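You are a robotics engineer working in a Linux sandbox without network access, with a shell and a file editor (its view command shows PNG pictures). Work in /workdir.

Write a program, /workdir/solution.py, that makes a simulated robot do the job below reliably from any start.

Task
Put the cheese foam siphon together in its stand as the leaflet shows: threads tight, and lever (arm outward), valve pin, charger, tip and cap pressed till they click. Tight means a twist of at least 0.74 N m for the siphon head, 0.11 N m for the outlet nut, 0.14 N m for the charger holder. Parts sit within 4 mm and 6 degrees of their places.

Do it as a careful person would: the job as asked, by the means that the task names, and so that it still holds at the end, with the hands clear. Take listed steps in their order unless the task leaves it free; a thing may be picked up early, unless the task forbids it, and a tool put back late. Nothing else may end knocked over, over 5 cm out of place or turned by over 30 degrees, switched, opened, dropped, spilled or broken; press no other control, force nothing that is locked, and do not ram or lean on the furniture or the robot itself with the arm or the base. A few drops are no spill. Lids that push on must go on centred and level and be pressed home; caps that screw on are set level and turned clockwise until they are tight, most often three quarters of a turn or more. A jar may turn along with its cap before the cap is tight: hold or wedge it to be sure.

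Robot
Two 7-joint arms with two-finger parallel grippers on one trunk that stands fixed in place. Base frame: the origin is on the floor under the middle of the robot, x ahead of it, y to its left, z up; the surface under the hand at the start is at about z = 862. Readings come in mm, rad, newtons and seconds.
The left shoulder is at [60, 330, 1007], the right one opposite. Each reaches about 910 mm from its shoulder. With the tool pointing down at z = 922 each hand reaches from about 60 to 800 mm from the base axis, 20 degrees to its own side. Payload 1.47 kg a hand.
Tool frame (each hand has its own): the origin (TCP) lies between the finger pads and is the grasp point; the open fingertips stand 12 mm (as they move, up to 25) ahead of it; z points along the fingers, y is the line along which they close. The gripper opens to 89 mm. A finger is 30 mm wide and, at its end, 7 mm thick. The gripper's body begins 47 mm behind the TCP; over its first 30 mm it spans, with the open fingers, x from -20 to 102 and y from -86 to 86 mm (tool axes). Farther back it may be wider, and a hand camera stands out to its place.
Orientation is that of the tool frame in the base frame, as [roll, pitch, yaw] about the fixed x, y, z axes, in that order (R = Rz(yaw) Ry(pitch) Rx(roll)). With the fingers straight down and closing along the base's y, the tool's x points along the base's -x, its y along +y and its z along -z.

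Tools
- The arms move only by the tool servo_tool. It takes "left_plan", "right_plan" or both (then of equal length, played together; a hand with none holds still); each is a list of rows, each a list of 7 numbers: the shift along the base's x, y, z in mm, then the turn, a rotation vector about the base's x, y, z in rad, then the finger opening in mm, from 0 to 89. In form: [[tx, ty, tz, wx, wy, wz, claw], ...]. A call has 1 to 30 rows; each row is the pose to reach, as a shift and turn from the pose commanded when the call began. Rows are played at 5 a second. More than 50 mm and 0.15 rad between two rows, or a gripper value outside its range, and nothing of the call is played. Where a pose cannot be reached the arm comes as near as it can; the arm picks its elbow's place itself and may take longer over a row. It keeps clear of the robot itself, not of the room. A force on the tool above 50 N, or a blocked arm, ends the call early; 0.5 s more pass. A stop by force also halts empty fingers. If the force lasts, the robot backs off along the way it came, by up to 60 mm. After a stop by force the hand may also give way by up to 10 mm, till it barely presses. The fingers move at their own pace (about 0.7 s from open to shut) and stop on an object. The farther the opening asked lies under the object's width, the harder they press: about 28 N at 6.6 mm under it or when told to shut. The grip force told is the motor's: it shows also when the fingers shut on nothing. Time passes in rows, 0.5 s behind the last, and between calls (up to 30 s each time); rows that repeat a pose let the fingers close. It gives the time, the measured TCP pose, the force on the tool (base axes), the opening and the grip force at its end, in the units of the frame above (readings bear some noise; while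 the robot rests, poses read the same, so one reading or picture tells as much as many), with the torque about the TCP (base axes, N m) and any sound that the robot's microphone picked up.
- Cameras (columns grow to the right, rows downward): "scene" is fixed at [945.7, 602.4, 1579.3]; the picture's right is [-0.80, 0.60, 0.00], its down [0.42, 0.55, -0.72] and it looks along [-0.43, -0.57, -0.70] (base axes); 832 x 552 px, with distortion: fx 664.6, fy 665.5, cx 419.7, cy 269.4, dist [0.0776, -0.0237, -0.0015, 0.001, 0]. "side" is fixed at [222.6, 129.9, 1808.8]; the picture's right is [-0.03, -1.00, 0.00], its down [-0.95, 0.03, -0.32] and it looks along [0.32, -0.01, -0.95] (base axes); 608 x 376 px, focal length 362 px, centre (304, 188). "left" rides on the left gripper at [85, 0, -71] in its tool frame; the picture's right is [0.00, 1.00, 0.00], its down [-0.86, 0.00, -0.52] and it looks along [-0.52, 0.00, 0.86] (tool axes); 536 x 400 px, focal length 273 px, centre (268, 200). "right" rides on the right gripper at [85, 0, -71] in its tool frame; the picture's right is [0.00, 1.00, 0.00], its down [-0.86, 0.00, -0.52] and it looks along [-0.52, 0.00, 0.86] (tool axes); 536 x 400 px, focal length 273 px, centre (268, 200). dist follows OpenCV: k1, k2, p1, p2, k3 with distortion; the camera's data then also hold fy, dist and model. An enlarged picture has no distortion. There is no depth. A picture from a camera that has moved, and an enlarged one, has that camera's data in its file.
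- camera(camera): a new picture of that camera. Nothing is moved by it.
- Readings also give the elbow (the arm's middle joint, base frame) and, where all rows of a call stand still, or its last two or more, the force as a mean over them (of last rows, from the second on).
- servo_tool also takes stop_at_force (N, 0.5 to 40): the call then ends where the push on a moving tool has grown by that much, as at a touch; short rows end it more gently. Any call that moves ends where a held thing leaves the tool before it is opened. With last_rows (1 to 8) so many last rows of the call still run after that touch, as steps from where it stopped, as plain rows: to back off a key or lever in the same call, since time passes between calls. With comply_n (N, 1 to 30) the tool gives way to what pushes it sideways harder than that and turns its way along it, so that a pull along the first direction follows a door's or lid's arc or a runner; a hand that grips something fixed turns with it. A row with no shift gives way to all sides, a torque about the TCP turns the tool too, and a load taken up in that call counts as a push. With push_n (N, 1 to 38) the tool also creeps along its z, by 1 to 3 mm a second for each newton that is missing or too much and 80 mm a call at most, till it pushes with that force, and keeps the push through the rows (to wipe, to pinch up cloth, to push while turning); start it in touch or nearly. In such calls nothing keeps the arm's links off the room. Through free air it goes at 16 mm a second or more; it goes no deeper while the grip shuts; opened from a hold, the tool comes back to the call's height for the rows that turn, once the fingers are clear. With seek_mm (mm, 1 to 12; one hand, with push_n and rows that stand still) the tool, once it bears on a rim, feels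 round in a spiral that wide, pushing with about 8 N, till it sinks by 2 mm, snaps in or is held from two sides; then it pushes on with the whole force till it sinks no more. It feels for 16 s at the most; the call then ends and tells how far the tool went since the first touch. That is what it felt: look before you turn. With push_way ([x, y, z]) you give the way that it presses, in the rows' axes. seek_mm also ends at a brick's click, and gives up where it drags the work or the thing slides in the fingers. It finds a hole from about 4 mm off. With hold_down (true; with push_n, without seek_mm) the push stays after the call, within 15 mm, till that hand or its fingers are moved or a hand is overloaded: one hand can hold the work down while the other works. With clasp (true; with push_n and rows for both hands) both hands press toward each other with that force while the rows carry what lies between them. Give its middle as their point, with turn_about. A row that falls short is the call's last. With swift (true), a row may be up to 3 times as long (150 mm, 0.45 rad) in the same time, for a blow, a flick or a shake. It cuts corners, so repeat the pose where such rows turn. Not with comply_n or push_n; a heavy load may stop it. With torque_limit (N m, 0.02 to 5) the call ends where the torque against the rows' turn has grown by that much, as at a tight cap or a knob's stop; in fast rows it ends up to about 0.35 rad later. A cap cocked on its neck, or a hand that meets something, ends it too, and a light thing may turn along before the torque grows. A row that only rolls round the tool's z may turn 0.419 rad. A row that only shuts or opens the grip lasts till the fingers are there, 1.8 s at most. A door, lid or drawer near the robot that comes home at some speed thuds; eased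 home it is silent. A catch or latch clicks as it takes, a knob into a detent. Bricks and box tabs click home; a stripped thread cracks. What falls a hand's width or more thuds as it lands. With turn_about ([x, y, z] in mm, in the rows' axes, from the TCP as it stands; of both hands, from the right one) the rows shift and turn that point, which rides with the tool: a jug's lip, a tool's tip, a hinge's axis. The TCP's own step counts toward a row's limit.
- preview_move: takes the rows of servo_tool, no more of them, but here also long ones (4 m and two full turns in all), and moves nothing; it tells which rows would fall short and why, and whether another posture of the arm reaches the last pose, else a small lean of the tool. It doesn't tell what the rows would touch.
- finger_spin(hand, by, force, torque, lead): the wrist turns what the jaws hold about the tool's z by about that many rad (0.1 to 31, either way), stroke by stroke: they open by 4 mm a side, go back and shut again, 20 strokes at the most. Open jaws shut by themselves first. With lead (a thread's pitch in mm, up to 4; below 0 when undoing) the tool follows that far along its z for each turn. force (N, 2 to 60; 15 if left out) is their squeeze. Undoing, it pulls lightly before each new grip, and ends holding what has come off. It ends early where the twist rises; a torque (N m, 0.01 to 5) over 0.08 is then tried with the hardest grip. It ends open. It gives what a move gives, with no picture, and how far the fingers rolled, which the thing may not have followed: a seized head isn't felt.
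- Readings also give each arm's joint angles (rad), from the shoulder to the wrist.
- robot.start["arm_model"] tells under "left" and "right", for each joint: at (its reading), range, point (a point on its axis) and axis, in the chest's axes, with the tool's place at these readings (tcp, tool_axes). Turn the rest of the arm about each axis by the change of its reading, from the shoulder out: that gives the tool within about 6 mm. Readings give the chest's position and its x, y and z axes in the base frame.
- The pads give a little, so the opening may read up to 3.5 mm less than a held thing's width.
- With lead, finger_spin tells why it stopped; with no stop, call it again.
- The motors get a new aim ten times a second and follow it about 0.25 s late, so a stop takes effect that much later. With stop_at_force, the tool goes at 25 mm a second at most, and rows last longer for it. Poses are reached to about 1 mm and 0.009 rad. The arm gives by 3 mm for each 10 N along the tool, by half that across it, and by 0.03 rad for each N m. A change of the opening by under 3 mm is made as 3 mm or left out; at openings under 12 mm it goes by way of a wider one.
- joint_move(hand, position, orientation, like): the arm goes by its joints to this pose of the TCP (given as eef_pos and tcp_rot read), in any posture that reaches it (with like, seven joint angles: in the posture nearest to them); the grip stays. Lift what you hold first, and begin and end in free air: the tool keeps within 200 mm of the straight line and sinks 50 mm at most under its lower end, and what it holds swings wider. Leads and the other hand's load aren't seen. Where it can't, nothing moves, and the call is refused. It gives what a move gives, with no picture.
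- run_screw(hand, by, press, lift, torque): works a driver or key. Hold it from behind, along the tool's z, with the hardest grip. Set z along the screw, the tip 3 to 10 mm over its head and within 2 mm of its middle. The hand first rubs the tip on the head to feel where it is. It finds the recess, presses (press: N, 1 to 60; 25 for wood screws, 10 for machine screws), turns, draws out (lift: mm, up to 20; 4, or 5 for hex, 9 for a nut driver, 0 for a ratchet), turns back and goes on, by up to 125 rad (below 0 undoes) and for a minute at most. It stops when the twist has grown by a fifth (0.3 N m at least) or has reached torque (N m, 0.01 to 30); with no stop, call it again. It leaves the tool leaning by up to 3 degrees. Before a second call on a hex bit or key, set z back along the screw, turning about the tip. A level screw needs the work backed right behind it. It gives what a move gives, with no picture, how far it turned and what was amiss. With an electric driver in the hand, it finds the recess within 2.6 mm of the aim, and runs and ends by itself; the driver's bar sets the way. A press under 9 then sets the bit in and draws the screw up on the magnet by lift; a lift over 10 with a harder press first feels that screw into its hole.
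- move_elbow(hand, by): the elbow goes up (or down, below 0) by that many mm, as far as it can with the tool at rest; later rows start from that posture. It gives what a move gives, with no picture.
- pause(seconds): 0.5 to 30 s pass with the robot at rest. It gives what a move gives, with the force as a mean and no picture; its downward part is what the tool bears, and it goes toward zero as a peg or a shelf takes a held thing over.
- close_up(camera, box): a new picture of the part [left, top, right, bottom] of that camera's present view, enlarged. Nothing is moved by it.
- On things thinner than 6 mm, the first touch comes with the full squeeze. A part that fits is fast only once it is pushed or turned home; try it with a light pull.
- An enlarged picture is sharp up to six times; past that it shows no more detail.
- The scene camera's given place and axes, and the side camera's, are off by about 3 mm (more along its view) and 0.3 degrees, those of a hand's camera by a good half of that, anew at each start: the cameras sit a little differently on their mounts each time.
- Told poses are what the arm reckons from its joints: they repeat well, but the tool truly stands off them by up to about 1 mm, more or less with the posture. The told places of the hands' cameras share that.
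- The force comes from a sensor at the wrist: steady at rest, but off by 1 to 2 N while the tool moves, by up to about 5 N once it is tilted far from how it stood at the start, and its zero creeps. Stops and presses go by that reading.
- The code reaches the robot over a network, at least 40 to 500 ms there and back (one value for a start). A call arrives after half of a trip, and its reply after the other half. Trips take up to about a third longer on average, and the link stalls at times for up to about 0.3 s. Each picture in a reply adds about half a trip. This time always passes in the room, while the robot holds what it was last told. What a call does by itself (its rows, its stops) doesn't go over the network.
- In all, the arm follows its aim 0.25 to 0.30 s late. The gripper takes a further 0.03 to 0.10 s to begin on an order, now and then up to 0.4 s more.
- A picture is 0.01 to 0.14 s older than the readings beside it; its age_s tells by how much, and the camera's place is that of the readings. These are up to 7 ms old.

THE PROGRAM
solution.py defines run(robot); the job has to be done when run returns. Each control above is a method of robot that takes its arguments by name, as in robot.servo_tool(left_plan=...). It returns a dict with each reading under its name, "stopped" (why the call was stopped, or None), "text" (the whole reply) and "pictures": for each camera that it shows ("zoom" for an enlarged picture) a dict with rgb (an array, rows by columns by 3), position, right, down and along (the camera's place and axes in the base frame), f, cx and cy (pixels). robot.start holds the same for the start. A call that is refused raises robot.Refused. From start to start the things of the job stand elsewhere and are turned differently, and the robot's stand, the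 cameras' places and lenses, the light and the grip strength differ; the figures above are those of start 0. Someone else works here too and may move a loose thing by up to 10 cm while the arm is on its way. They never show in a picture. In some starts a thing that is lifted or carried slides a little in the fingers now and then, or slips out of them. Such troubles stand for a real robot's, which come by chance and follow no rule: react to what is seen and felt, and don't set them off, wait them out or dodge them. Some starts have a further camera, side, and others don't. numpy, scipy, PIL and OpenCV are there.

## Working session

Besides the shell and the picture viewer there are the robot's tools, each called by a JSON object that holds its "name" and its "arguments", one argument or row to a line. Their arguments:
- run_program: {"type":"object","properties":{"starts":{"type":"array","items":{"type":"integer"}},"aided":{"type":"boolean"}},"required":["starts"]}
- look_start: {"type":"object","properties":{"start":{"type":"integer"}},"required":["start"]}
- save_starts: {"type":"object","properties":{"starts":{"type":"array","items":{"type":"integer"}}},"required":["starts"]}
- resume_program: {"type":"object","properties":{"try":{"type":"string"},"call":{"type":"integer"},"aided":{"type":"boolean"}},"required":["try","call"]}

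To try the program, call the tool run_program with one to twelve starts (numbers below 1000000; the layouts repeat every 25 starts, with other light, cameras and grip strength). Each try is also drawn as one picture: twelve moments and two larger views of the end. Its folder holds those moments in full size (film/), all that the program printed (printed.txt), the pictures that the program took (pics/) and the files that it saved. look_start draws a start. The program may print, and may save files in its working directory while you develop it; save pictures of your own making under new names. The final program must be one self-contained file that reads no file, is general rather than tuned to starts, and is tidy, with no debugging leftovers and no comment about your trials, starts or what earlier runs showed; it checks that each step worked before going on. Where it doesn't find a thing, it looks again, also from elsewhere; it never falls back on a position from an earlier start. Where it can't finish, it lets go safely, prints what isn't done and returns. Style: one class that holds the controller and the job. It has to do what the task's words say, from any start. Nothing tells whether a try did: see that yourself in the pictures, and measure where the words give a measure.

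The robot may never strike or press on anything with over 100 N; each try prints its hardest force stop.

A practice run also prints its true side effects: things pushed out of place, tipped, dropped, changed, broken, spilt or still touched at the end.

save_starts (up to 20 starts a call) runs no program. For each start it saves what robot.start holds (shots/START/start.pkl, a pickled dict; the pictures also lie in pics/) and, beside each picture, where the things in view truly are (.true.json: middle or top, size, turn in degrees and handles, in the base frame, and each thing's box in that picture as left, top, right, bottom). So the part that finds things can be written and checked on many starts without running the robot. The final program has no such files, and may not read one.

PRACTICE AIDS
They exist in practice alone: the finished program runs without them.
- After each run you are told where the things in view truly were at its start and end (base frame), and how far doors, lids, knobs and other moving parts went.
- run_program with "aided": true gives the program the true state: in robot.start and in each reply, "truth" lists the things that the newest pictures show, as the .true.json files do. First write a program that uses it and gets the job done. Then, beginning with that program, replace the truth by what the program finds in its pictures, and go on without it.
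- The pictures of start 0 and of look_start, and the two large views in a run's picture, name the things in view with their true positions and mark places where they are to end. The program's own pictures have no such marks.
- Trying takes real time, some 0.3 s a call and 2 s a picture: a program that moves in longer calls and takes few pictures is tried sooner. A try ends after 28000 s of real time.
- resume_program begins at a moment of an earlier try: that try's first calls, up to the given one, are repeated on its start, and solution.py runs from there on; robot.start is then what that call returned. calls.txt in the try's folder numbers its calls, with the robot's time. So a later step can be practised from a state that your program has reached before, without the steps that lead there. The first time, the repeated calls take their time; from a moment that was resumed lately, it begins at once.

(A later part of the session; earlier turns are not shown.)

```bash
cd /workdir && sed -n 270,377p runs/083_start297/calls.txt | cut -c1-150 | awk '{printf "%s | ", $0} END{print ""}'; ls runs/083_start297 runs/083_start297/pics | head -20; ls runs/083_start297/pics | tail -100 | tr '\n' ' '; cat dev/stub_common.py
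```

```text
270 414.3 s close_up | 271 414.4 s close_up | 272 414.5 s close_up | 273 414.6 s close_up | 274 415.9 s joint_move | 275 416.0 s close_up | 276 416.1 s close_up | 277 416.2 s close_up | 278 416.4 s close_up | 279 418.4 s close_up | 280 418.6 s close_up | 281 418.9 s close_up | 282 419.5 s close_up | 283 420.1 s close_up | 284 420.7 s close_up | 285 422.4 s close_up | 286 422.9 s close_up | 287 423.2 s close_up | 288 423.7 s close_up | 289 424.2 s close_up | 290 424.8 s close_up | 291 431.9 s close_up | 292 432.4 s close_up | 293 432.7 s close_up | 294 433.0 s close_up | 295 438.6 s close_up | 296 439.4 s close_up | 297 439.7 s close_up | 298 440.0 s close_up | 299 440.5 s close_up | 300 440.8 s close_up | 301 442.3 s joint_move | 302 443.6 s joint_move | 303 445.2 s joint_move | 304 445.3 s close_up | 305 447.8 s joint_move | 306 450.2 s joint_move | 307 451.8 s joint_move | 308 451.9 s close_up | 309 452.0 s close_up | 310 452.1 s close_up | 311 452.2 s close_up | 312 453.4 s close_up | 313 453.7 s close_up | 314 453.9 s close_up | 315 454.1 s close_up | 316 454.3 s close_up | 317 454.6 s close_up | 318 455.5 s close_up | 319 456.1 s close_up | 320 456.6 s close_up | 321 457.2 s close_up | 322 457.7 s close_up | 323 458.2 s close_up | 324 462.6 s close_up | 325 462.9 s close_up | 326 463.1 s close_up | 327 463.4 s close_up | 328 463.7 s close_up | 329 464.0 s close_up | 330 467.3 s close_up | 331 468.0 s close_up | 332 468.5 s close_up | 333 469.3 s close_up | 334 470.2 s close_up | 335 470.9 s close_up | 336 473.4 s joint_move | 337 473.5 s close_up | 338 475.8 s joint_move | 339 475.8 s close_up | 340 476.0 s close_up | 341 476.1 s close_up | 342 476.2 s close_up | 343 477.3 s close_up | 344 477.5 s close_up | 345 478.1 s close_up | 346 478.7 s close_up |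 347 479.3 s close_up | 348 479.8 s close_up | 349 480.5 s close_up | 350 480.7 s close_up | 351 481.0 s close_up | 352 481.4 s close_up | 353 481.6 s close_up | 354 482.1 s close_up | 355 485.6 s close_up | 356 485.9 s close_up | 357 486.3 s close_up | 358 487.0 s close_up | 359 487.4 s close_up | 360 487.8 s close_up | 361 488.9 s close_up | 362 489.2 s close_up | 363 491.8 s joint_move | 364 493.3 s joint_move | 365 495.5 s joint_move | 366 497.7 s joint_move | 367 497.8 s close_up | 368 502.4 s joint_move | 369 504.4 s joint_move | 370 507.4 s joint_move | 371 509.0 s joint_move | 372 509.0 s close_up | 373 511.2 s joint_move | 374 513.0 s joint_move | 375 513.0 s close_up | 376 516.9 s joint_move | 377 518.8 s joint_move | 
runs/083_start297:
calls.txt
film
film.png
pics
printed.txt
solution.py

runs/083_start297/pics:
000_left.json
000_left.png
000_right.json
000_right.png
000_scene.json
000_scene.png
000_side.json
000_side.png
007_zoom.json
007_zoom.png
008_zoom.json
353_zoom.json 353_zoom.png 354_zoom.json 354_zoom.png 355_zoom.json 355_zoom.png 356_zoom.json 356_zoom.png 357_zoom.json 357_zoom.png 358_zoom.json 358_zoom.png 359_zoom.json 359_zoom.png 360_zoom.json 360_zoom.png 361_zoom.json 361_zoom.png 362_zoom.json 362_zoom.png 363_zoom.json 363_zoom.png 364_zoom.json 364_zoom.png 365_zoom.json 365_zoom.png 366_zoom.json 366_zoom.png 367_zoom.json 367_zoom.png 368_zoom.json 368_zoom.png 369_zoom.json 369_zoom.png 371_zoom.json 371_zoom.png 372_zoom.json 372_zoom.png 373_zoom.json 373_zoom.png 374_zoom.json 374_zoom.png 375_zoom.json 375_zoom.png 377_zoom.json 377_zoom.png 379_zoom.json 379_zoom.png 380_zoom.json 380_zoom.png 381_zoom.json 381_zoom.png 382_zoom.json 382_zoom.png 383_zoom.json 383_zoom.png 384_zoom.json 384_zoom.png 385_zoom.json 385_zoom.png 386_zoom.json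 386_zoom.png 387_zoom.json 387_zoom.png 388_zoom.json 388_zoom.png 389_zoom.json 389_zoom.png 390_zoom.json 390_zoom.png 391_zoom.json 391_zoom.png 392_zoom.json 392_zoom.png 393_zoom.json 393_zoom.png 394_zoom.json 394_zoom.png 395_zoom.json 395_zoom.png 396_zoom.json 396_zoom.png 397_zoom.json 397_zoom.png 398_zoom.json 398_zoom.png 399_zoom.json 399_zoom.png 400_zoom.json 400_zoom.png 401_zoom.json 401_zoom.png 402_zoom.json 402_zoom.png 408_zoom.json 408_zoom.png 413_zoom.json 413_zoom.png 416_zoom.json 416_zoom.png import numpy as np, time
from scipy.spatial.transform import Rotation
class T:
    def __init__(s,robot,h): s.r=robot; s.h=h; s.st=dict(robot.start)
    def go(s,by=(0,0,0),claw=28,n=1,rot=(0,0,0),show=True,**k):
        rows=[[float(v) for v in np.r_[by,rot]*(i+1)/n]+[float(claw)] for i in range(n)]
        r=s.r.servo_tool(**{s.h+'_plan':rows},**k); s.st=r; h=s.h
        if show: print('go',np.round(by,1),claw,'->',r[h+'_eef_pos'],'F',r[h+'_contact_force'],'w',r[h+'_gripper_width'],'g',r[h+'_grasp_force'],(r['stopped'] or '')[:70],[l for l in r['text'].split('\n') if 'heard' in l])
        return r
    def axis(s): return Rotation.from_euler('xyz',s.st[s.h+'_tcp_rot']).as_matrix()[:,2]
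    def truth(s,show=True,cam=None):
        t={t['name'].split()[-1]:(t['centre'],t['tilt']) for t in s.r.camera(camera=cam or s.h).get('truth',[]) if t['name'].split()[-1] in('sieve','gasket')}
        if show: print('    ',t)
        return t
```

```bash
cd /workdir && cat src/5_find.py
```

```text
    # ------------------------------------------------------------------ finding things

    def tint(self, view, colour):
        """Per pixel: how much it looks like this colour (0 to 1)."""
        if colour not in view:
            ratio = cv2.GaussianBlur(view["rgb"].astype(np.float32), (0, 0), 0.9) / self.mat_colour[view["camera"]]
            usual, spread = np.float32(COLOURS[colour])
            off = (np.log(ratio + 0.08) @ SHADES.T - usual) / spread
            view[colour] = 1 / (1 + dot(off, off) ** 3)
        return view[colour]

    def ridges(self, view, slack):
        """For eight directions: how clear an edge of that direction is within slack pixels."""
        if ("ridges", slack) not in view:
            slopes = self.slopes(view)
            steep = slopes[..., 0]
            crest = np.clip(3 * steep / cv2.dilate(steep, np.ones((3, 3))) - 2, 0, 1) * steep ** 2 / (steep ** 2 + 2)
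            reach = cv2.getStructuringElement(cv2.MORPH_ELLIPSE, (2 * slack + 1,) * 2)
            view["ridges", slack] = np.stack([cv2.blur(cv2.dilate(
                crest * np.clip(2.5 * slopes[..., 1:] @ np.float32(way[:2]) - 1.2, 0, 1), reach), (3, 3))
                .astype(np.float16) for way in heading(circle(8))])
        return view["ridges", slack]

    def sketch(self, name, pose, eye):
        """A few points of a thing as seen from about there: on its edges (with tangents), faces and around it."""
        middle, reach = self.extent(name)
        way = carry(inverse(pose), eye) - middle
        key = name, tuple(np.round(5 * unit(way))), round(2 * np.log(size(way)))
        if key not in self.cache:
            points, tangents, normals, weights = self.outline(name, pose, eye)
            frames, lengths, _, colours = self.skin(name)
            facing = dot(frames[:, 2], unit(middle + way - frames[:, 0]))
            faces = np.flatnonzero((colours != "") & (facing > np.where(colours == "mirror", 0.8, 0.35)))
            faces = faces[evenly(lengths[faces] * facing[faces], 90)]
            faces = faces[~self.hidden(frames[faces, 0] + 0.3 * frames[faces, 2], middle + way, {name: np.eye(4)})]
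            edges, faces = evenly(weights, 60), faces[::1 + len(faces) // 40]
            rays = unit(points[edges] - middle - way)
            aside = unit(np.cross(rays, tangents[edges]))
            around = points[edges] + aside * np.sign(dot(aside, normals[edges]))[:, None] * (2.5 + reach / 20)
            around = around[~self.hidden(around + 2 * reach * rays, middle + way, {name: np.eye(4)})]
            self.cache[key] = points[edges], tangents[edges], frames[faces, 0], colours[faces], around
        return self.cache[key]

    def likeness(self, view, name, pose, offsets):
        """How well the view's colours suit the thing at the pose, shifted by each of the offsets (0 to 1)."""
        _, _, faces, colours, _ = self.sketch(name, pose, place(view["pose"]))
        pixels = self.project(view, carry(pose, faces) + offsets[:, None])
        return sum((self.sample(self.tint(view, colour), pixels[:, colours == colour]).sum(1)
                    for colour in set(colours)), np.zeros(len(offsets))) / max(len(faces), 1)

    def rests(self, name, odd=False):
        """The ways in which a thing usually lies on a level top, or all the other ways."""
        if name == "leaflet":
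            return turn(Z, bearing(axis(self.mat, 0)) + np.arange(-0.36, 0.37, 0.04)) @ turn(Y, LEAFLET_LEAN)
        if name == "lever":
            roll, pitch = grid(circle(12), (-1, -0.5, 0, 0.5, 1)) if odd else ([np.pi / 2, -np.pi / 2], 0.09)
            tilts = turn(Y, pitch) @ turn(X, roll)
        elif odd:
            tilts = turn(Y, np.array([0, 0.12, 0.38, 0.5, 0.62, 1]) * np.pi)
        else:
            tilts = turn(Y, [0 if name in STANDING else np.pi / 2])
        found = []
        for tilt in tilts:
            level = shift(-carry(tilt, self.extent(name)[0])) @ tilt
            level[2, 3] -= self.bottom(name, level)
            round_about = abs(tilt[2, 2]) > 0.999 and name not in ("head", "lever", "block")
            found += list(turn(Z, circle(1 if round_about else 48 if name == "block" else 24)) @ level)
        return found

    def guesses(self, view, name, near=None, odd=False, off_mat=False):
        """Rough poses of a thing that suit the view, best first; near is a point and a distance."""
        middle, reach = self.extent(name)
        eye, step = place(view["pose"]), np.clip(reach / 8, 2, 5)
        spots = self.mat_spots(step, 130)
        x, y, _ = carry(inverse(self.mat), spots).T
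        if near:
            wanted = size((spots - near[0])[:, :2]) < near[1]
        elif name == "leaflet":
            wanted = x > MAT_HALF[0] - 20
        else:
            wanted = ((self.mat_margin(spots) < -8) == off_mat) & self.over_table(spots)
        rests = self.rests(name, odd)
        scale = view["focal"] / (eye[2] - MAT_Z)
        own = np.max([self.tint(view, colour) for colour in set(self.skin(name)[3]) - {""}], 0)
        middles = spots + carry(rests[len(rests) // 2], middle)
        pixels = np.round(self.project(view, middles)).astype(int)
        wanted &= ((pixels >= 0) & (pixels < own.shape[::-1])).all(1)
        wanted[wanted] = cv2.blur(own, (int(1.2 * min(reach, 70) * scale) | 1,) * 2).T[tuple(pixels[wanted].T)] > 0.1
        wanted[wanted] = ~self.hidden(middles[wanted] + 4 * Z, eye, {n: p for n, p in self.poses.items() if n != name})
        spots, cells = spots[wanted], (x // 90 * 100 + y // 90)[wanted]
        ridges = self.ridges(view, int(np.clip(round(0.6 * step * scale), 1, 8)))
        found = []
        for cell, rest in itertools.product(set(cells), rests):
            centre = spots[cells == cell].mean(0)
            pose, offsets = shift(centre) @ rest, spots[cells == cell] - centre
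            colour = self.likeness(view, name, pose, offsets)
            offsets, colour = offsets[colour > 0.3], colour[colour > 0.3]
            if not len(offsets):
                continue
            points, tangents, _, _, around = self.sketch(name, pose, eye)
            alike = self.sample(own, self.project(view, carry(pose, around) + offsets[:, None])).mean(1)
            along = self.project(view, carry(pose, points + tangents)) - self.project(view, carry(pose, points))
            ways = np.round((bearing(along) + np.pi / 2) * 8 / np.pi).astype(int) % 8
            pixels = np.round(self.project(view, carry(pose, points) + offsets[:, None])).astype(int)
            inside = np.clip(pixels, 0, np.array(ridges.shape[:0:-1]) - 1)
            edges = np.where((pixels == inside).all(-1), ridges[ways, inside[..., 1], inside[..., 0]], 0.2)
            scores = edges.mean(1) * colour * (1 - (0.4 if odd else 0.8) * alike)
            found += [(scores[i], offsets[i], pose) for i in np.argsort(-scores)[:4]]
        found.sort(key=lambda guess: -guess[0])
        return [(score, shift(offset) @ pose) for score, offset, pose in found[:400] if score > 0.08]

    def bunches(self, name, guesses):
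        """The guesses sorted by place: for each place its best score and a few clearly different poses."""
        bunches = []
        for score, pose in guesses:
            apart = [size(self.middle(name, pose) - self.middle(name, poses[0])) for _, poses in bunches]
            if min(apart, default=np.inf) > 0.5 * self.extent(name)[1] + 4:
                bunches.append((score, [pose]))
                continue
            poses = bunches[np.argmin(apart)][1]
            if all(size(twist(pose, other)) > 0.4 or size(place(pose) - place(other)) > 9 for other in poses[:12]):
                poses.append(pose)
        return bunches

    def judge(self, view, name, pose):
        """Fit a loose thing to the view from a rough pose; the sighting's worth counts edges and colours."""
        ray = unit(self.middle(name, pose) - place(view["pose"]))
        tilt = 0.015 if abs(pose[2, 2]) > 0.999 or name == "leaflet" else 0.12
        spread = np.diag([2.5, 2.5, 2.5, tilt, tilt, min(4 / self.extent(name)[1], 0.14)])
        spread[:3, :3] += 3 * np.outer(ray, ray)
        sighting = self.sight(view, {name: pose}, spread)
        colour = 1 if name == "bottle" else self.likeness(view, name, sighting["pose"], np.zeros((1, 3)))[0]
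        middle, score = self.middle(name, sighting["pose"]), sighting["score"]
        if name in PARTS and self.mat_margin(middle) < 25:      # a strip beside the mat has sides, but no ends
            score = min(score, 2 * sighting["weakest"]) * self.over_table(middle)
        edges = score / (0.55 if name in FAINT else 0.72) * min(sighting["shown"] / 0.6, 1)
        return dict(sighting, edges=edges, worth=edges * min(colour / 0.7, 1), view=view,
                    doubt=self.doubt(name, sighting["pose"]))

    def doubt(self, name, pose):
        """How much less a sighting counts at or beyond the mat's edge, where much else can pass for a part."""
        return 0.25 * np.clip(1 - self.mat_margin(self.middle(name, pose)) / 12, 0, 1) * (name in PARTS)

    def settled(self, name, pose, eye):
        """The pose, laid level and onto the table, the mat or the block where it is nearly so."""
        up = pose[2, :3]
        rests = [(-0.135, np.sign(up[1]), -0.045)] if name == "lever" else [up * Z, up * (X + Y)]
        for rest in unit(np.array(rests)):
            if rest @ up > 0.988:
                pose = displaced(pose, self.extent(name)[0], np.r_[0, 0, 0, np.cross(pose[:3, :3] @ rest, Z)])
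        ray, points = self.middle(name, pose) - eye, carry(pose, self.skin(name)[0][:, 0])
        ground = np.maximum(self.floor(self.middle(name, pose)), self.block_top(points, 4) * (name in PARTS[1:]))
        gap = (points[:, 2] - ground).min()
        way = Z + 8 * unit(ray)[2] * unit(ray)
        return shift(-gap * way / way[2]) @ pose if gap < 1 + size(ray) / 70 and name != "leaflet" else pose

    def clashes(self, name, pose):
        """Whether a thing at this pose would lie partly inside another one."""
        own = self.balls_at(name, pose)[::3]
        others = [self.balls_at(*thing) for thing in self.poses.items() if thing[0] not in (name, "leaflet")]
        return any(np.mean((size(own[:, None, :3] - balls[:, :3]) < balls[:, 3]).any(1)) > 0.2 for balls in others)

    def note(self, sighting, needed):
        """Keep the pose of a sighted thing if the sighting is worth that much; returns it if so."""
        if sighting["worth"] < needed:
            return None
        name = sighting["name"]
        pose = self.settled(name, self.right_way(sighting), place(sighting["view"]["pose"]))
        if self.clashes(name, pose):
            return None
        self.poses[name] = pose
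        return sighting

    def close_look(self, camera, name, pose):
        return self.shoot(camera, self.middle(name, pose), self.extent(name)[1] + 12)

    def best_fit(self, view, name, poses):
        best = max((self.judge(view, name, pose) for pose in poses), key=WORTH)
        return max(best, self.judge(view, name, best["pose"]), key=WORTH)

    def right_way(self, sighting):
        """The sighted pose, or the one with the other end up if that accounts for more of the picture's edges."""
        name, pose = sighting["name"], sighting["pose"]
        if name not in REVERSIBLE or abs(pose[2, 2]) < 0.9:
            return pose
        middle, up = self.extent(name)[0], axis(self.poses.get(name, np.eye(4)))
        turned = self.best_fit(sighting["view"], name,
                               pose @ shift(middle) @ turn(X, np.pi) @ shift(0, 0, (-6, 0, 6)) @ shift(-middle))
        return max(sighting, turned,
                   key=lambda fit: fit["length"] * (fit["score"] - 0.15) * (1 + 0.04 * up @ axis(fit["pose"])))["pose"]

    def find(self, name, views, tried=(), **where):
        """Search the views for a thing, but not at spots tried twice; returns the best sighting of it, enlarged."""
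        leads = [(score * (1 - 1.5 * self.doubt(name, poses[0])), view["camera"], poses) for view in views
                 for score, poses in self.bunches(name, self.guesses(view, name, **where))
                 if sum(size(self.middle(name, poses[0]) - spot) < 20 for spot in tried) < 2]
        best = {"name": name, "worth": 0.0, "doubt": 0.0}
        for _, camera, poses in sorted(leads, key=lambda lead: -lead[0])[:6]:
            if merit(best) < SURE:
                view = self.close_look(camera, name, poses[0])
                best = max(best, self.best_fit(view, name, poses[:12 if where.get("odd") else 5]), key=merit)
        return best

    def look_again(self, hand, name, pose):
        """Fit a thing anew from where the hand is, there or (if it was known) near by; returns the sighting or None."""
        view = self.close_look(hand, name, pose)
        best = self.best_fit(view, name, [pose])
        best["worth"] = max(best["worth"], best["edges"] - 0.15)
        if best["worth"] < SURE and name in PARTS[1:]:
            guesses = self.guesses(view, name, (self.middle(name, pose), 14), odd=True)
            for _, poses in self.bunches(name, guesses)[:2]:
                best = max(best, self.best_fit(view, name, poses[:12]), key=WORTH)
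        if best["worth"] >= LIKELY or name not in self.poses:
            return self.note(best, LIKELY)
        across = np.cross(self.middle(name, best["pose"]) - self.middle(name), axis(view["pose"]))
        stayed = size(across) < 4 and size(twist(pose, best["pose"])) < 0.2
        return (stayed and self.note(best, POSSIBLE)
                or self.note(self.find(name, [self.scan(hand)], near=(place(pose), 160)), LIKELY))

    def examine(self, name, pose):
        """Look from near at what may be the thing; tells whether it is."""
        point = self.middle(name, pose)
        hand = min(self.free_hands(), key=lambda hand: size(self.shoulder[hand] - point))
        self.park(OTHER[hand])
        return self.overlook(hand, point, 200 + 1.5 * self.extent(name)[1]) and self.look_again(hand, name, pose)

    def free_hands(self):
        return [hand for hand in HANDS if not self.held[hand]]

    def survey(self, along, across, height):
        """Views of the mat by the free hands from these places."""
        views = []
        for hand in self.free_hands()[:2 if across else 1]:
            point = carry(self.mat, np.array([along, across * np.sign(self.shoulder[hand][1]), 0]))
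            if not views and size((place(self.tool(OTHER[hand])) - point)[:2]) < 250:
                self.park(OTHER[hand])
            if self.overlook(hand, point, height):
                views.append(self.scan(hand))
        return views

    def track_down(self, name, views, usual, tried, thorough):
        """Look from near at what may be the thing, lying as usual or not, and keep what is most like it."""
        leads, seen = [usual], []
        for odd, off_mat in ((False, True), (True, False), (True, True))[:2 + thorough]:
            if name in PARTS[1:] and max(map(WORTH, leads)) < 1:
                leads.append(self.find(name, views, tried, odd=odd, off_mat=off_mat))
        for lead in sorted((lead for lead in leads if lead["worth"] > LIKELY / 2), key=merit, reverse=True):
            if max(map(merit, seen), default=0) < SURE:
                tried.append(self.middle(name, lead["pose"]))
                seen += filter(None, [self.examine(name, lead["pose"])])
                self.poses.pop(name, None)
        if seen:
            self.note(max(seen, key=merit), LIKELY)

    def hunt(self, names, ruled_out=()):
        """Look over the mat from one place after another till these things are found; tells whether they are."""
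        for name in names:
            self.poses.pop(name, None)
        tried = {name: 2 * list(ruled_out) for name in names}
        for overlook in OVERLOOKS:
            views, usual = self.survey(*overlook), {}
            for name in names:
                if name not in self.poses:
                    usual[name] = self.find(name, views, tried[name])
                    self.note(usual[name], SURE + usual[name]["doubt"] if len(names) > 1 else np.inf)
            for name in names:
                if name not in self.poses:
                    self.track_down(name, views, usual[name], tried[name], overlook != OVERLOOKS[0])
            if all(name in self.poses for name in names):
                return True
        return False

    def look_elsewhere(self, name):
        """See whether something else has been mistaken for a part that can't be taken; tells whether it has."""
        pose = self.poses[name]
        found = self.hunt([name], [self.middle(name)])
        self.poses.setdefault(name, pose)
        return found

    def locate(self, name):
        """Tells whether a thing's place is known, after looking for it if need be."""
        if name in self.lost and name not in self.poses:
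            self.examine(name, self.lost[name])
        self.lost.pop(name, None)
        if name not in self.poses and not self.hunt([name]):
            return False
        if self.at_block(name):
            for thing in ("block", name):
                self.examine(thing, self.poses[thing])
        return True

    def at_block(self, name):
        """Whether a part lies on the drying block or so near that a finger hardly fits between."""
        return name != "stand" and self.block_top(self.balls_at(name, self.poses[name])[:, :3], -20).any()

    def find_leaflet(self):
        """Find the leaflet behind the mat, so as to keep clear of it."""
        point = carry(self.mat, np.array([MAT_HALF[0] + 110, 0, 110]))
        aside, elevation, roll = grid((-0.3, -0.15, 0, 0.15, 0.3), (0.6, 0.75, 0.9), (0, np.pi))
        for hand in HANDS:
            tools = self.aim(hand, point, bearing(-axis(self.mat, 0)) + aside, elevation, 450, roll, 0.15 + 0 * roll)
            self.park(OTHER[hand])
            if (self.reach(hand, tools, 3 * abs(aside), room=20) is not None
                    and self.note(self.find("leaflet", [self.scan(hand)]), LIKELY)):
                return

    def calibrate(self, hand):
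        """See the stand with the hand turned in several ways, to learn how the camera sits on its mount."""
        azimuth, elevation, roll = grid(circle(12), (0.9, 1.15, 1.4), circle(12))
        rows, values = [np.c_[np.eye(3) / 4, np.zeros((3, 3))], 2 * np.eye(6)[5:]], [np.zeros(3), [2 * MAT_Z]]
        tools = []
        for _ in range(4):
            choices = self.aim(hand, self.middle("stand"), azimuth, elevation, 215, roll, 0.12 + 0 * roll)
            alike = sum((np.exp(np.sum(choices[:, :3, :3] * tool[:3, :3], (1, 2)) - 1) for tool in tools), 0 * roll)
            before = place(self.poses["stand"])
            sighting = (self.reach(hand, choices, alike, room=20) is not None
                        and self.look_again(hand, "stand", self.poses["stand"]))
            if not sighting:
                break
            if tools and size(place(self.poses["stand"]) - before) > 15:
                self.calibrate(hand)
                return
            tools.append(self.tool(hand))
            rows.append(np.c_[-tools[-1][:3, :3], np.eye(3)])
            values.append(place(sighting["pose"]))
        if tools:
            solution = np.linalg.lstsq(np.vstack(rows), np.concatenate(values), rcond=None)[0]
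            self.mount_error[hand] = self.mount_error[hand] + solution[:3]
            self.poses["stand"] = shift(solution[3:])
```

```bash
cd /workdir && cat src/6_take.py
```

```text
    # ------------------------------------------------------------------ taking and setting down

    def grips(self, name, pose):
        """The ways to take a thing at this pose: tool poses, widths, costs, and kinds (below 0: can't set it in)."""
        found = []
        pitch, side, share, spin = grid(np.arange(-11, 13), np.arange(-2, 3), (1, 0.6), circle(36))
        lean, base = pitch * np.pi / 12, min(self.bottom(name, pose), MAT_Z)
        for handle, (height, width, deepest, aside, bare) in enumerate(HANDLES[name]):
            foot, slant = LEVER_AXES[handle] if name == "lever" else (0 * Z, 0)
            shaft = pose @ shift(foot) @ turn(Y, slant) @ shift(height * Z)
            upright = shaft[2, 2]
            if bare is None:
                shaft = shaft @ turn(Z, bearing(shaft[2])) @ turn(X, np.pi / 2)
            level = 0 if abs(shaft[2, 2]) > 0.95 else bearing(shaft[2])
            offset = np.choose(side + 2, (-12.5, -aside, 0, aside, 12.5))
            frames = shaft @ turn(Z, level + spin) @ turn(Y, lean) @ turn(X, np.pi) @ shift(offset, 0, 0)
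            corners = carry(frames, np.array([(x, y * (width / 2 + 9), 0) for x in (-15.5, 15.5) for y in (-1, 1)]))
            ground = np.maximum(self.floor(corners), self.block_top(corners, -1)).clip(base)
            room = (corners[..., 2] - ground - 0.7).min(-1) / np.maximum(-frames[:, 2, 2], 0.01)
            depth = np.minimum(room, deepest) * share
            tools = frames @ shift(0, 0, depth - tip_ahead(width))
            lowest = height - depth * np.cos(lean) - offset * np.sin(lean) - 16 * abs(np.sin(lean))
            cost = 2 * (1 - depth / deepest) + 0.15 * abs(side) ** 3 + np.maximum(2.5 - depth, 0)
            usable = (depth > 1.2) & (frames[:, 2, 2] < 0.01)
            setting = ((bare is not None and lowest >= bare) & (abs(side) < 2) & (depth > 0.35 * deepest)
                       & (abs(pitch) < 8))
            if bare is None:
                usable &= (abs(upright) < 0.5) & (abs(np.cos(spin)) > 0.85) & (abs(pitch) < 8)
                cost += 2 + 3 * abs(np.sin(spin))
            elif name == "bottle":
                usable &= lowest > 124 if handle else abs(pitch) > 3
                cost += handle * (1 + 9 * (upright < 0.5))
            elif name == "lever":
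                setting &= (side * pitch > 0) & (abs(pitch) > 4) & (abs(np.sin(2 * (level + spin))) < 0.6)
                cost += 0.5 * np.minimum(abs(abs(pitch) - 6), 3) + (side * pitch <= 0)
            elif name in STANDING:
                cost += 1.5 * abs(lean) * max(upright, 0) + 3 * (name in SQUASHED)
            if name in REVERSIBLE:
                usable &= (abs(pitch) > 9) == handle
            if name == "lever" and usable.any():
                usable[usable] = self.hand_clearance(tools[usable], width + 3, self.balls_at(name, pose)) > 0
            found.append((tools, width + 0 * cost, np.where(usable, cost, np.inf),
                          np.where(setting, 1, -1) * (120 * handle + 5 * (pitch + 11) + side + 3)))
        if name == "gasket":
            found.append(self.wall_grips(pose))
        tools, widths, costs, kinds = (np.concatenate(column) for column in zip(*found))
        for failed in self.misses:
            costs += 3 * (size(place(tools - failed)) < 8) * (np.sum((tools * failed)[:, :3, :3], (1, 2)) > 2.8)
        return tools, widths, costs, kinds

    def wall_grips(self, pose):
        """The grips on the gasket's wall: the hand leans, so that one finger's corner dips into the hole."""
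        pitch, side, spin = grid((-1, 0, 1), (-1, 1), circle(36))
        lean, top = np.pi / 4 + 0.15 * pitch, PROFILES["gasket"][-2][1]
        corners = pose @ turn(Z, spin) @ shift(-WALL_DIP / np.tan(2 * lean), side * WALL_RADIUS, top - WALL_DIP)
        tools = corners @ turn(Y, -lean) @ turn(X, np.pi) @ shift(FINGER_WIDTH / 2, 0, -tip_ahead(WALL_WIDTH))
        costs = np.where((tools[:, 2, 2] < -0.3) & (pose[2, 2] > 0.8), 0.5 * abs(pitch), np.inf)
        return tools, np.full(len(tools), WALL_WIDTH), costs, 500 + 3 * side + pitch

    def seat(self, name):
        parent, spot, angle, _ = SEATS[name]
        return self.poses[parent] @ shift(spot) @ turn(Z, angle)

    def ways_in(self, name, within):
        """Routes that bring a part, held so, down onto its seat and leave it, and the options to rate them with."""
        seat = self.seat(name)
        pivot = shift(place(self.poses["head"] if name == "lever" else seat))
        spins = pivot @ turn(Z, circle(24)) @ inverse(pivot) @ self.seated(name, seat)
        lowest = shift(OFF_THE_ARM * (name == "lever")) @ inverse(within)
        routes = spins[:, None] @ [shift(0, 0, SEATS[name][3] + 40) @ inverse(within), lowest, lowest @ shift(-45 * Z)]
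        beneath = [other for other in self.built if size(place(self.poses[other] - seat)[:2]) < 5]
        return routes, {"opening": WIDTHS[name] + 8, "room": 0.5, "ignore": (name, SEATS[name][0], *beneath),
                        "grasp": (name, WIDTHS[name], 0)}

    def gaps(self, spots, name, pose):
        """How far each spot (rows) is from each ball (columns) of a thing, seen from above, and the balls' heights."""
        balls = self.balls_at(name, pose)
        return size(spots[:, None, :2] - balls[:, :2]) - balls[:, 3], balls[:, 2] - MAT_Z

    def spans(self, spots):
        """How far the spots are from the nearer and from the farther shoulder."""
        return np.sort([size((spots - self.shoulder[hand])[:, :2]) for hand in HANDS], 0)

    def free_spots(self, name):
        """A few roomy spots for a thing within easy reach, and their costs."""
        reach = min(self.extent(name)[1], 45)
        spots = self.mat_spots(15, -55)
        things = [thing for thing in {**self.poses, "siphon": shift(self.site)}.items() if thing[0] != name]
        things += [("stand", shift(point)) for point in self.lane[1::2]]
        gaps, heights = (np.hstack(column) for column in zip(*(self.gaps(spots, *thing) for thing in things)))
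        near, far = self.spans(spots)
        costs = (4 * np.exp((reach - gaps) / (15 + 0.4 * np.minimum(heights, 140))).max(1)
                 + 20 * (gaps.min(1) < reach + 8)
                 + (np.maximum(far - 600, 0) + abs(np.clip(near, 330, 520) - near)) / 80)
        chosen = []
        for i in np.argsort(costs):
            if len(chosen) < 5 and all(size(spots[i] - spots[chosen]) > 55):
                chosen.append(i)
        return spots[chosen], costs[chosen]

    def ways_down(self, name, within):
        """Routes that lay a thing, held so, on a free spot of the mat, and the options to rate them with."""
        spots, costs = self.free_spots(name)
        sides = within if name == "lever" else within @ turn(Z, bearing(within[1]) + np.array([0.5, -0.5]) * np.pi)
        rests = self.rests(name, True)[-1:] if upside_down(name, within) else self.rests(name)[::24]
        level = np.array(rests) @ inverse(sides)
        lying, tilts = list(level), [0, 0]
        for tool in level[level[:, 2, 2] > -0.5]:       # too flat for the hand: the thing is left to topple
            tilts.append(np.arccos(max(-tool[2, 2], -1)) - 0.9)
            tool = displaced(tool, carry(within, self.extent(name)[0]),
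                             np.r_[0, 0, 0, tilts[-1] * unit(np.cross(Z, axis(tool) + 0.001 * axis(tool, 0)))])
            lying.append(shift(-self.bottom(name, tool @ within) * Z) @ tool)
        spot, spin, way = grid(range(len(spots)), circle(12), range(len(lying)))
        tools = shift(spots[spot]) @ turn(Z, spin) @ np.array(lying)[way]
        return shift(0, 0, (50, 0)) @ tools[:, None], {
            "costs": costs[spot] + 6 * np.array(tilts)[way] + 3 * (way > 1), "opening": WIDTHS[name] + 11, "room": 2,
            "ignore": (name,)}

    def plan_pick(self, name, onward):
        """The best way to take a loose thing, counting the onward routes: (cost, hand, grip, gap to the fingers)."""
        pose = self.poses[name]
        tools, widths, costs, kinds = self.grips(name, pose)
        allowed = np.isfinite(costs) & ((kinds > 0) | (onward == self.ways_down))
        best, later = (np.inf, None, None, None), {}
        for (gap, room, extra), width, hand in itertools.product(((16, 1.5, 0), (7, 0.5, 1.5), (6, -2.5, 9)),
                                                                 np.unique(widths), HANDS):
            chosen = np.flatnonzero(allowed & (widths == width) & (costs + extra < best[0]))
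            if not len(chosen):
                continue
            routes, opening = tools[chosen, None] @ shift(0, 0, (-55, 0, -20, 0)), min(width + gap, 89)
            routes[:, 1] = lifted(routes[:, 1])
            for cost, i, _ in self.foresee(hand, routes, {name} - {"lever"}, costs=costs[chosen] + extra,
                                           opening=opening, room=room, grasp=(name, width)):
                if cost > best[0]:
                    break
                key = hand, kinds[chosen[i]]
                if key not in later:
                    ways, options = onward(name, inverse(tools[chosen[i]]) @ pose)
                    later[key] = self.effort(hand, ways, **options)
                if cost + later[key] < best[0]:
                    best = cost + later[key], hand, chosen[i], gap
        return best

    def close_in(self, hand, goal, claw, width):
        """Ease the open hand to the goal and close the fingers so far; tells whether they grip a thing that wide."""
        for back, pace in ((25, 5), (3, 5), (0, 1.5)):
            if self.slide(hand, goal @ shift(0, 0, -back), pace=pace, stop_at_force=6)["stopped"]:
                break
        if size(place(self.tool(hand) - goal)) < 3:
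            self.nudge(hand, claw=claw)
        return abs(self.opening(hand) + 1 - width) <= 3 and self.state[hand + "_grasp_force"] >= 1

    def take_up(self, hand, name):
        """Note that the hand has gripped a part."""
        self.held[hand] = name, inverse(self.tool(hand)) @ self.poses.pop(name)
        self.gripped[hand] = self.opening(hand)

    def pick(self, name, hand, index, gap):
        """Take a loose part by the planned grip; tells whether the hand has it."""
        tools, widths, _, _ = self.grips(name, self.poses[name])
        goal, width = tools[index], widths[index]
        self.park(OTHER[hand])
        if (not self.set_jaws(hand, min(width + gap, 89))
                or self.reach(hand, (goal @ shift(0, 0, (-55, 0)))[None], ignore=(name,), room=-6) is None):
            self.misses.append(goal)
            return False
        shaded = any(size(self.middle(name) - spot) < 5 for spot in self.unclear)
        if not self.look_again(hand, name, self.poses[name]) and not shaded:
            self.unclear.append(self.middle(name))
            self.lost[name] = self.poses.pop(name)
            return False
        tools, _, costs, _ = self.grips(name, self.poses[name])
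        if size(place(tools[index] - goal)) > 12 or size(twist(goal, tools[index])) > 0.35 or costs[index] > 99:
            return False
        goal = tools[index]
        claw = SQUASHED.get(name, 0) if width == WIDTHS[name] else 0
        if claw and upside_down(name, inverse(goal) @ self.poses[name]):
            claw = FINGER_WIDTH + 2         # leaves room for the other hand's fingers
        if not self.close_in(hand, goal, claw, claw or width):
            self.misses.append(goal)
            self.nudge(hand, claw=width + gap)
            self.nudge(hand, -55 * axis(goal))
            self.lost[name] = self.poses.pop(name)
            return False
        self.take_up(hand, name)
        self.nudge(hand, 14 * Z if name == "stand" else place(lifted(goal) - goal), pace=10)
        return self.holds(hand)

    def holds(self, hand):
        """Whether the hand still has its part as it took it; one that has slipped is set free and forgotten."""
        if not self.held[hand]:
            return False
        narrower = not self.claw[hand] and self.opening(hand) < self.gripped[hand] - 4
        if narrower or self.state[hand + "_grasp_force"] < 1:
            (name, within), width = self.held[hand], self.free_width(hand)
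            print(f"The {name} has slipped from the fingers.")
            pose, self.held[hand] = self.tool(hand) @ within, None
            self.lost[name] = shift((MAT_Z - self.bottom(name, pose)) * Z) @ pose
            self.nudge(hand, claw=width + 7)
            self.nudge(hand, -45 * axis(self.tool(hand)), pace=15)
        return bool(self.held[hand])

    def free_width(self, hand):
        """How wide the held part is where it is gripped, once it is no longer squeezed."""
        return WIDTHS[self.held[hand][0]] if self.claw[hand] else self.gripped[hand] + 1

    def let_go(self, hand, back=45, slip=(0, 0, 0)):
        """Stop pushing, open the fingers a little, slip them off that way if one is given, and draw the hand back."""
        if size(place(self.tool(hand)) - self.aimed[hand]) > 2:
            self.nudge(hand, place(self.tool(hand)) - self.aimed[hand], pace=4)
        tool, width = self.tool(hand), self.opening(hand)
        if self.held[hand]:
            (name, within), width = self.held[hand], max(width, self.free_width(hand))
            self.poses[name], self.held[hand] = tool @ within, None
        if np.any(slip):
            self.nudge(hand, claw=width + 6)
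            self.nudge(hand, slip, pace=4, stop_at_force=4)
        self.nudge(hand, claw=width + 11)
        self.nudge(hand, -back * axis(tool), pace=15)

    def put_down(self, hand):
        """Lay what the hand holds on a free spot, turned so that it is easy to take again; tells whether it did."""
        name, within = self.held[hand]
        routes, options = self.ways_down(name, within)
        self.park(OTHER[hand])
        if name == PARTS[len(self.built)]:
            costs = np.full(len(routes), np.inf)
            for _, index, _ in list({plan[1]: plan for plan in self.rank(hand, routes, **options)}.values())[:16]:
                self.poses[name] = routes[index, -1] @ within
                costs[index] = min(self.plan_pick(name, self.ways_in)[0], 50)
                del self.poses[name]
                if costs[index] < EASY_PICK / 2:
                    break
            options["costs"] = costs
        index = self.reach(hand, routes, **options)
        if index is None:
            return False
        self.slide(hand, shift(8 * Z) @ routes[index, -1], pace=5, stop_at_force=4)
        self.slide(hand, shift(-3 * Z) @ routes[index, -1], pace=1.5, stop_at_force=3)
        self.let_go(hand)
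        self.poses[name] = routes[index, -1] @ within
        toppling = min(size(rest[2, :3] - self.poses[name][2, :3]) for rest in self.rests(name)) > 0.1
        if toppling and name in (*STANDING, "lever"):
            self.hunt([name])
        return True

    def turn_over(self, giver):
        """Pass a part that is held upside down to the other hand, high over the mat; returns the hand that has it."""
        (name, within), taker = self.held[giver], OTHER[giver]
        height, width, deepest, _, _ = HANDLES[name][0]
        crosswise = within @ shift(height * Z) @ turn(Z, bearing(within[1]))
        grips = crosswise @ turn(Z, circle(2)) @ turn(X, np.pi) @ shift(0, 0, 0.6 * deepest - tip_ahead(width))
        routes = grips[:, None] @ shift(0, 0, (-55, 0))
        spots, across = self.mat_spots(60, -115), np.sign(self.shoulder[taker][1]) * np.pi / 2
        spot, rise, spin, roll = grid(range(len(spots)), (130, 230), (-0.5, 0, 0.5), circle(4))
        tools = shift(spots[spot] + np.outer(rise, Z)) @ turn(Z, across + spin) @ turn(Y, np.pi / 2) @ turn(Z, roll)
        tools, efforts = tools @ inverse(crosswise), np.full(len(tools), np.inf)
        takings = np.concatenate(tools[:, None, None] @ routes)
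        for effort, index, _ in self.foresee(taker, takings, opening=width + 20, keep=len(takings))[::-1]:
            efforts[index // 2] = effort
        if not self.set_jaws(taker, width + 20) or self.reach(giver, tools, efforts + rise / 200) is None:
            return giver
        index = self.reach(taker, self.tool(giver) @ routes, room=-50)
        if index is None:
            return giver
        if not self.close_in(taker, self.tool(giver) @ grips[index], self.claw[giver], self.gripped[giver] + 1):
            self.nudge(taker, claw=width + 20)
            self.nudge(taker, -55 * axis(self.tool(taker)))
            return giver
        self.let_go(giver)
        self.nudge(taker, claw=SQUASHED.get(name, 0))
        self.take_up(taker, name)
        return taker

    def relay(self, name):
        """Move a loose thing to a free spot, and set it right side up; tells whether it did."""
        for _ in range(6):
            if any(self.held.values()) or not self.locate(name):
                return False
            _, hand, index, gap = self.plan_pick(name, self.ways_down)
            if hand is None:
                return False
            if self.pick(name, hand, index, gap) and upside_down(*self.held[hand]):
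                hand = self.turn_over(hand)
            if self.holds(hand) and self.put_down(hand):
                return True
        return False

    def make_room(self, name):
        """Move the nearest loose part away from a thing; tells whether it did."""
        gaps = {other: self.gaps(self.middle(name)[None], other, self.poses[other])[0].min()
                for other in PARTS[1:] if other in self.poses and other not in (name, *self.built)}
        return any(self.relay(other) for other in sorted(gaps, key=gaps.get)
                   if gaps[other] < self.extent(name)[1] + (70 if other == "bottle" else 25))

    def fetch(self, name):
        """Get a part into a hand, by a grip that can set it in; returns the hand, or None."""
        moves = 0
        for _ in range(12):
            if any(self.held.values()) or not self.locate(name):
                return None
            cost, hand, index, gap = self.plan_pick(name, self.ways_in)
            if moves < 4 and cost > EASY_PICK * (1 + moves):
                if not self.relay(name) and hand is None and self.locate(name):
                    self.make_room(name)
                moves += 1
                continue
            if hand is None:
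                return None
            if name == "lever":
                self.face(hand, inverse(self.grips(name, self.poses[name])[0][index]) @ self.poses[name])
            if self.pick(name, hand, index, gap):
                return hand
        self.locate(name)
        return None
```

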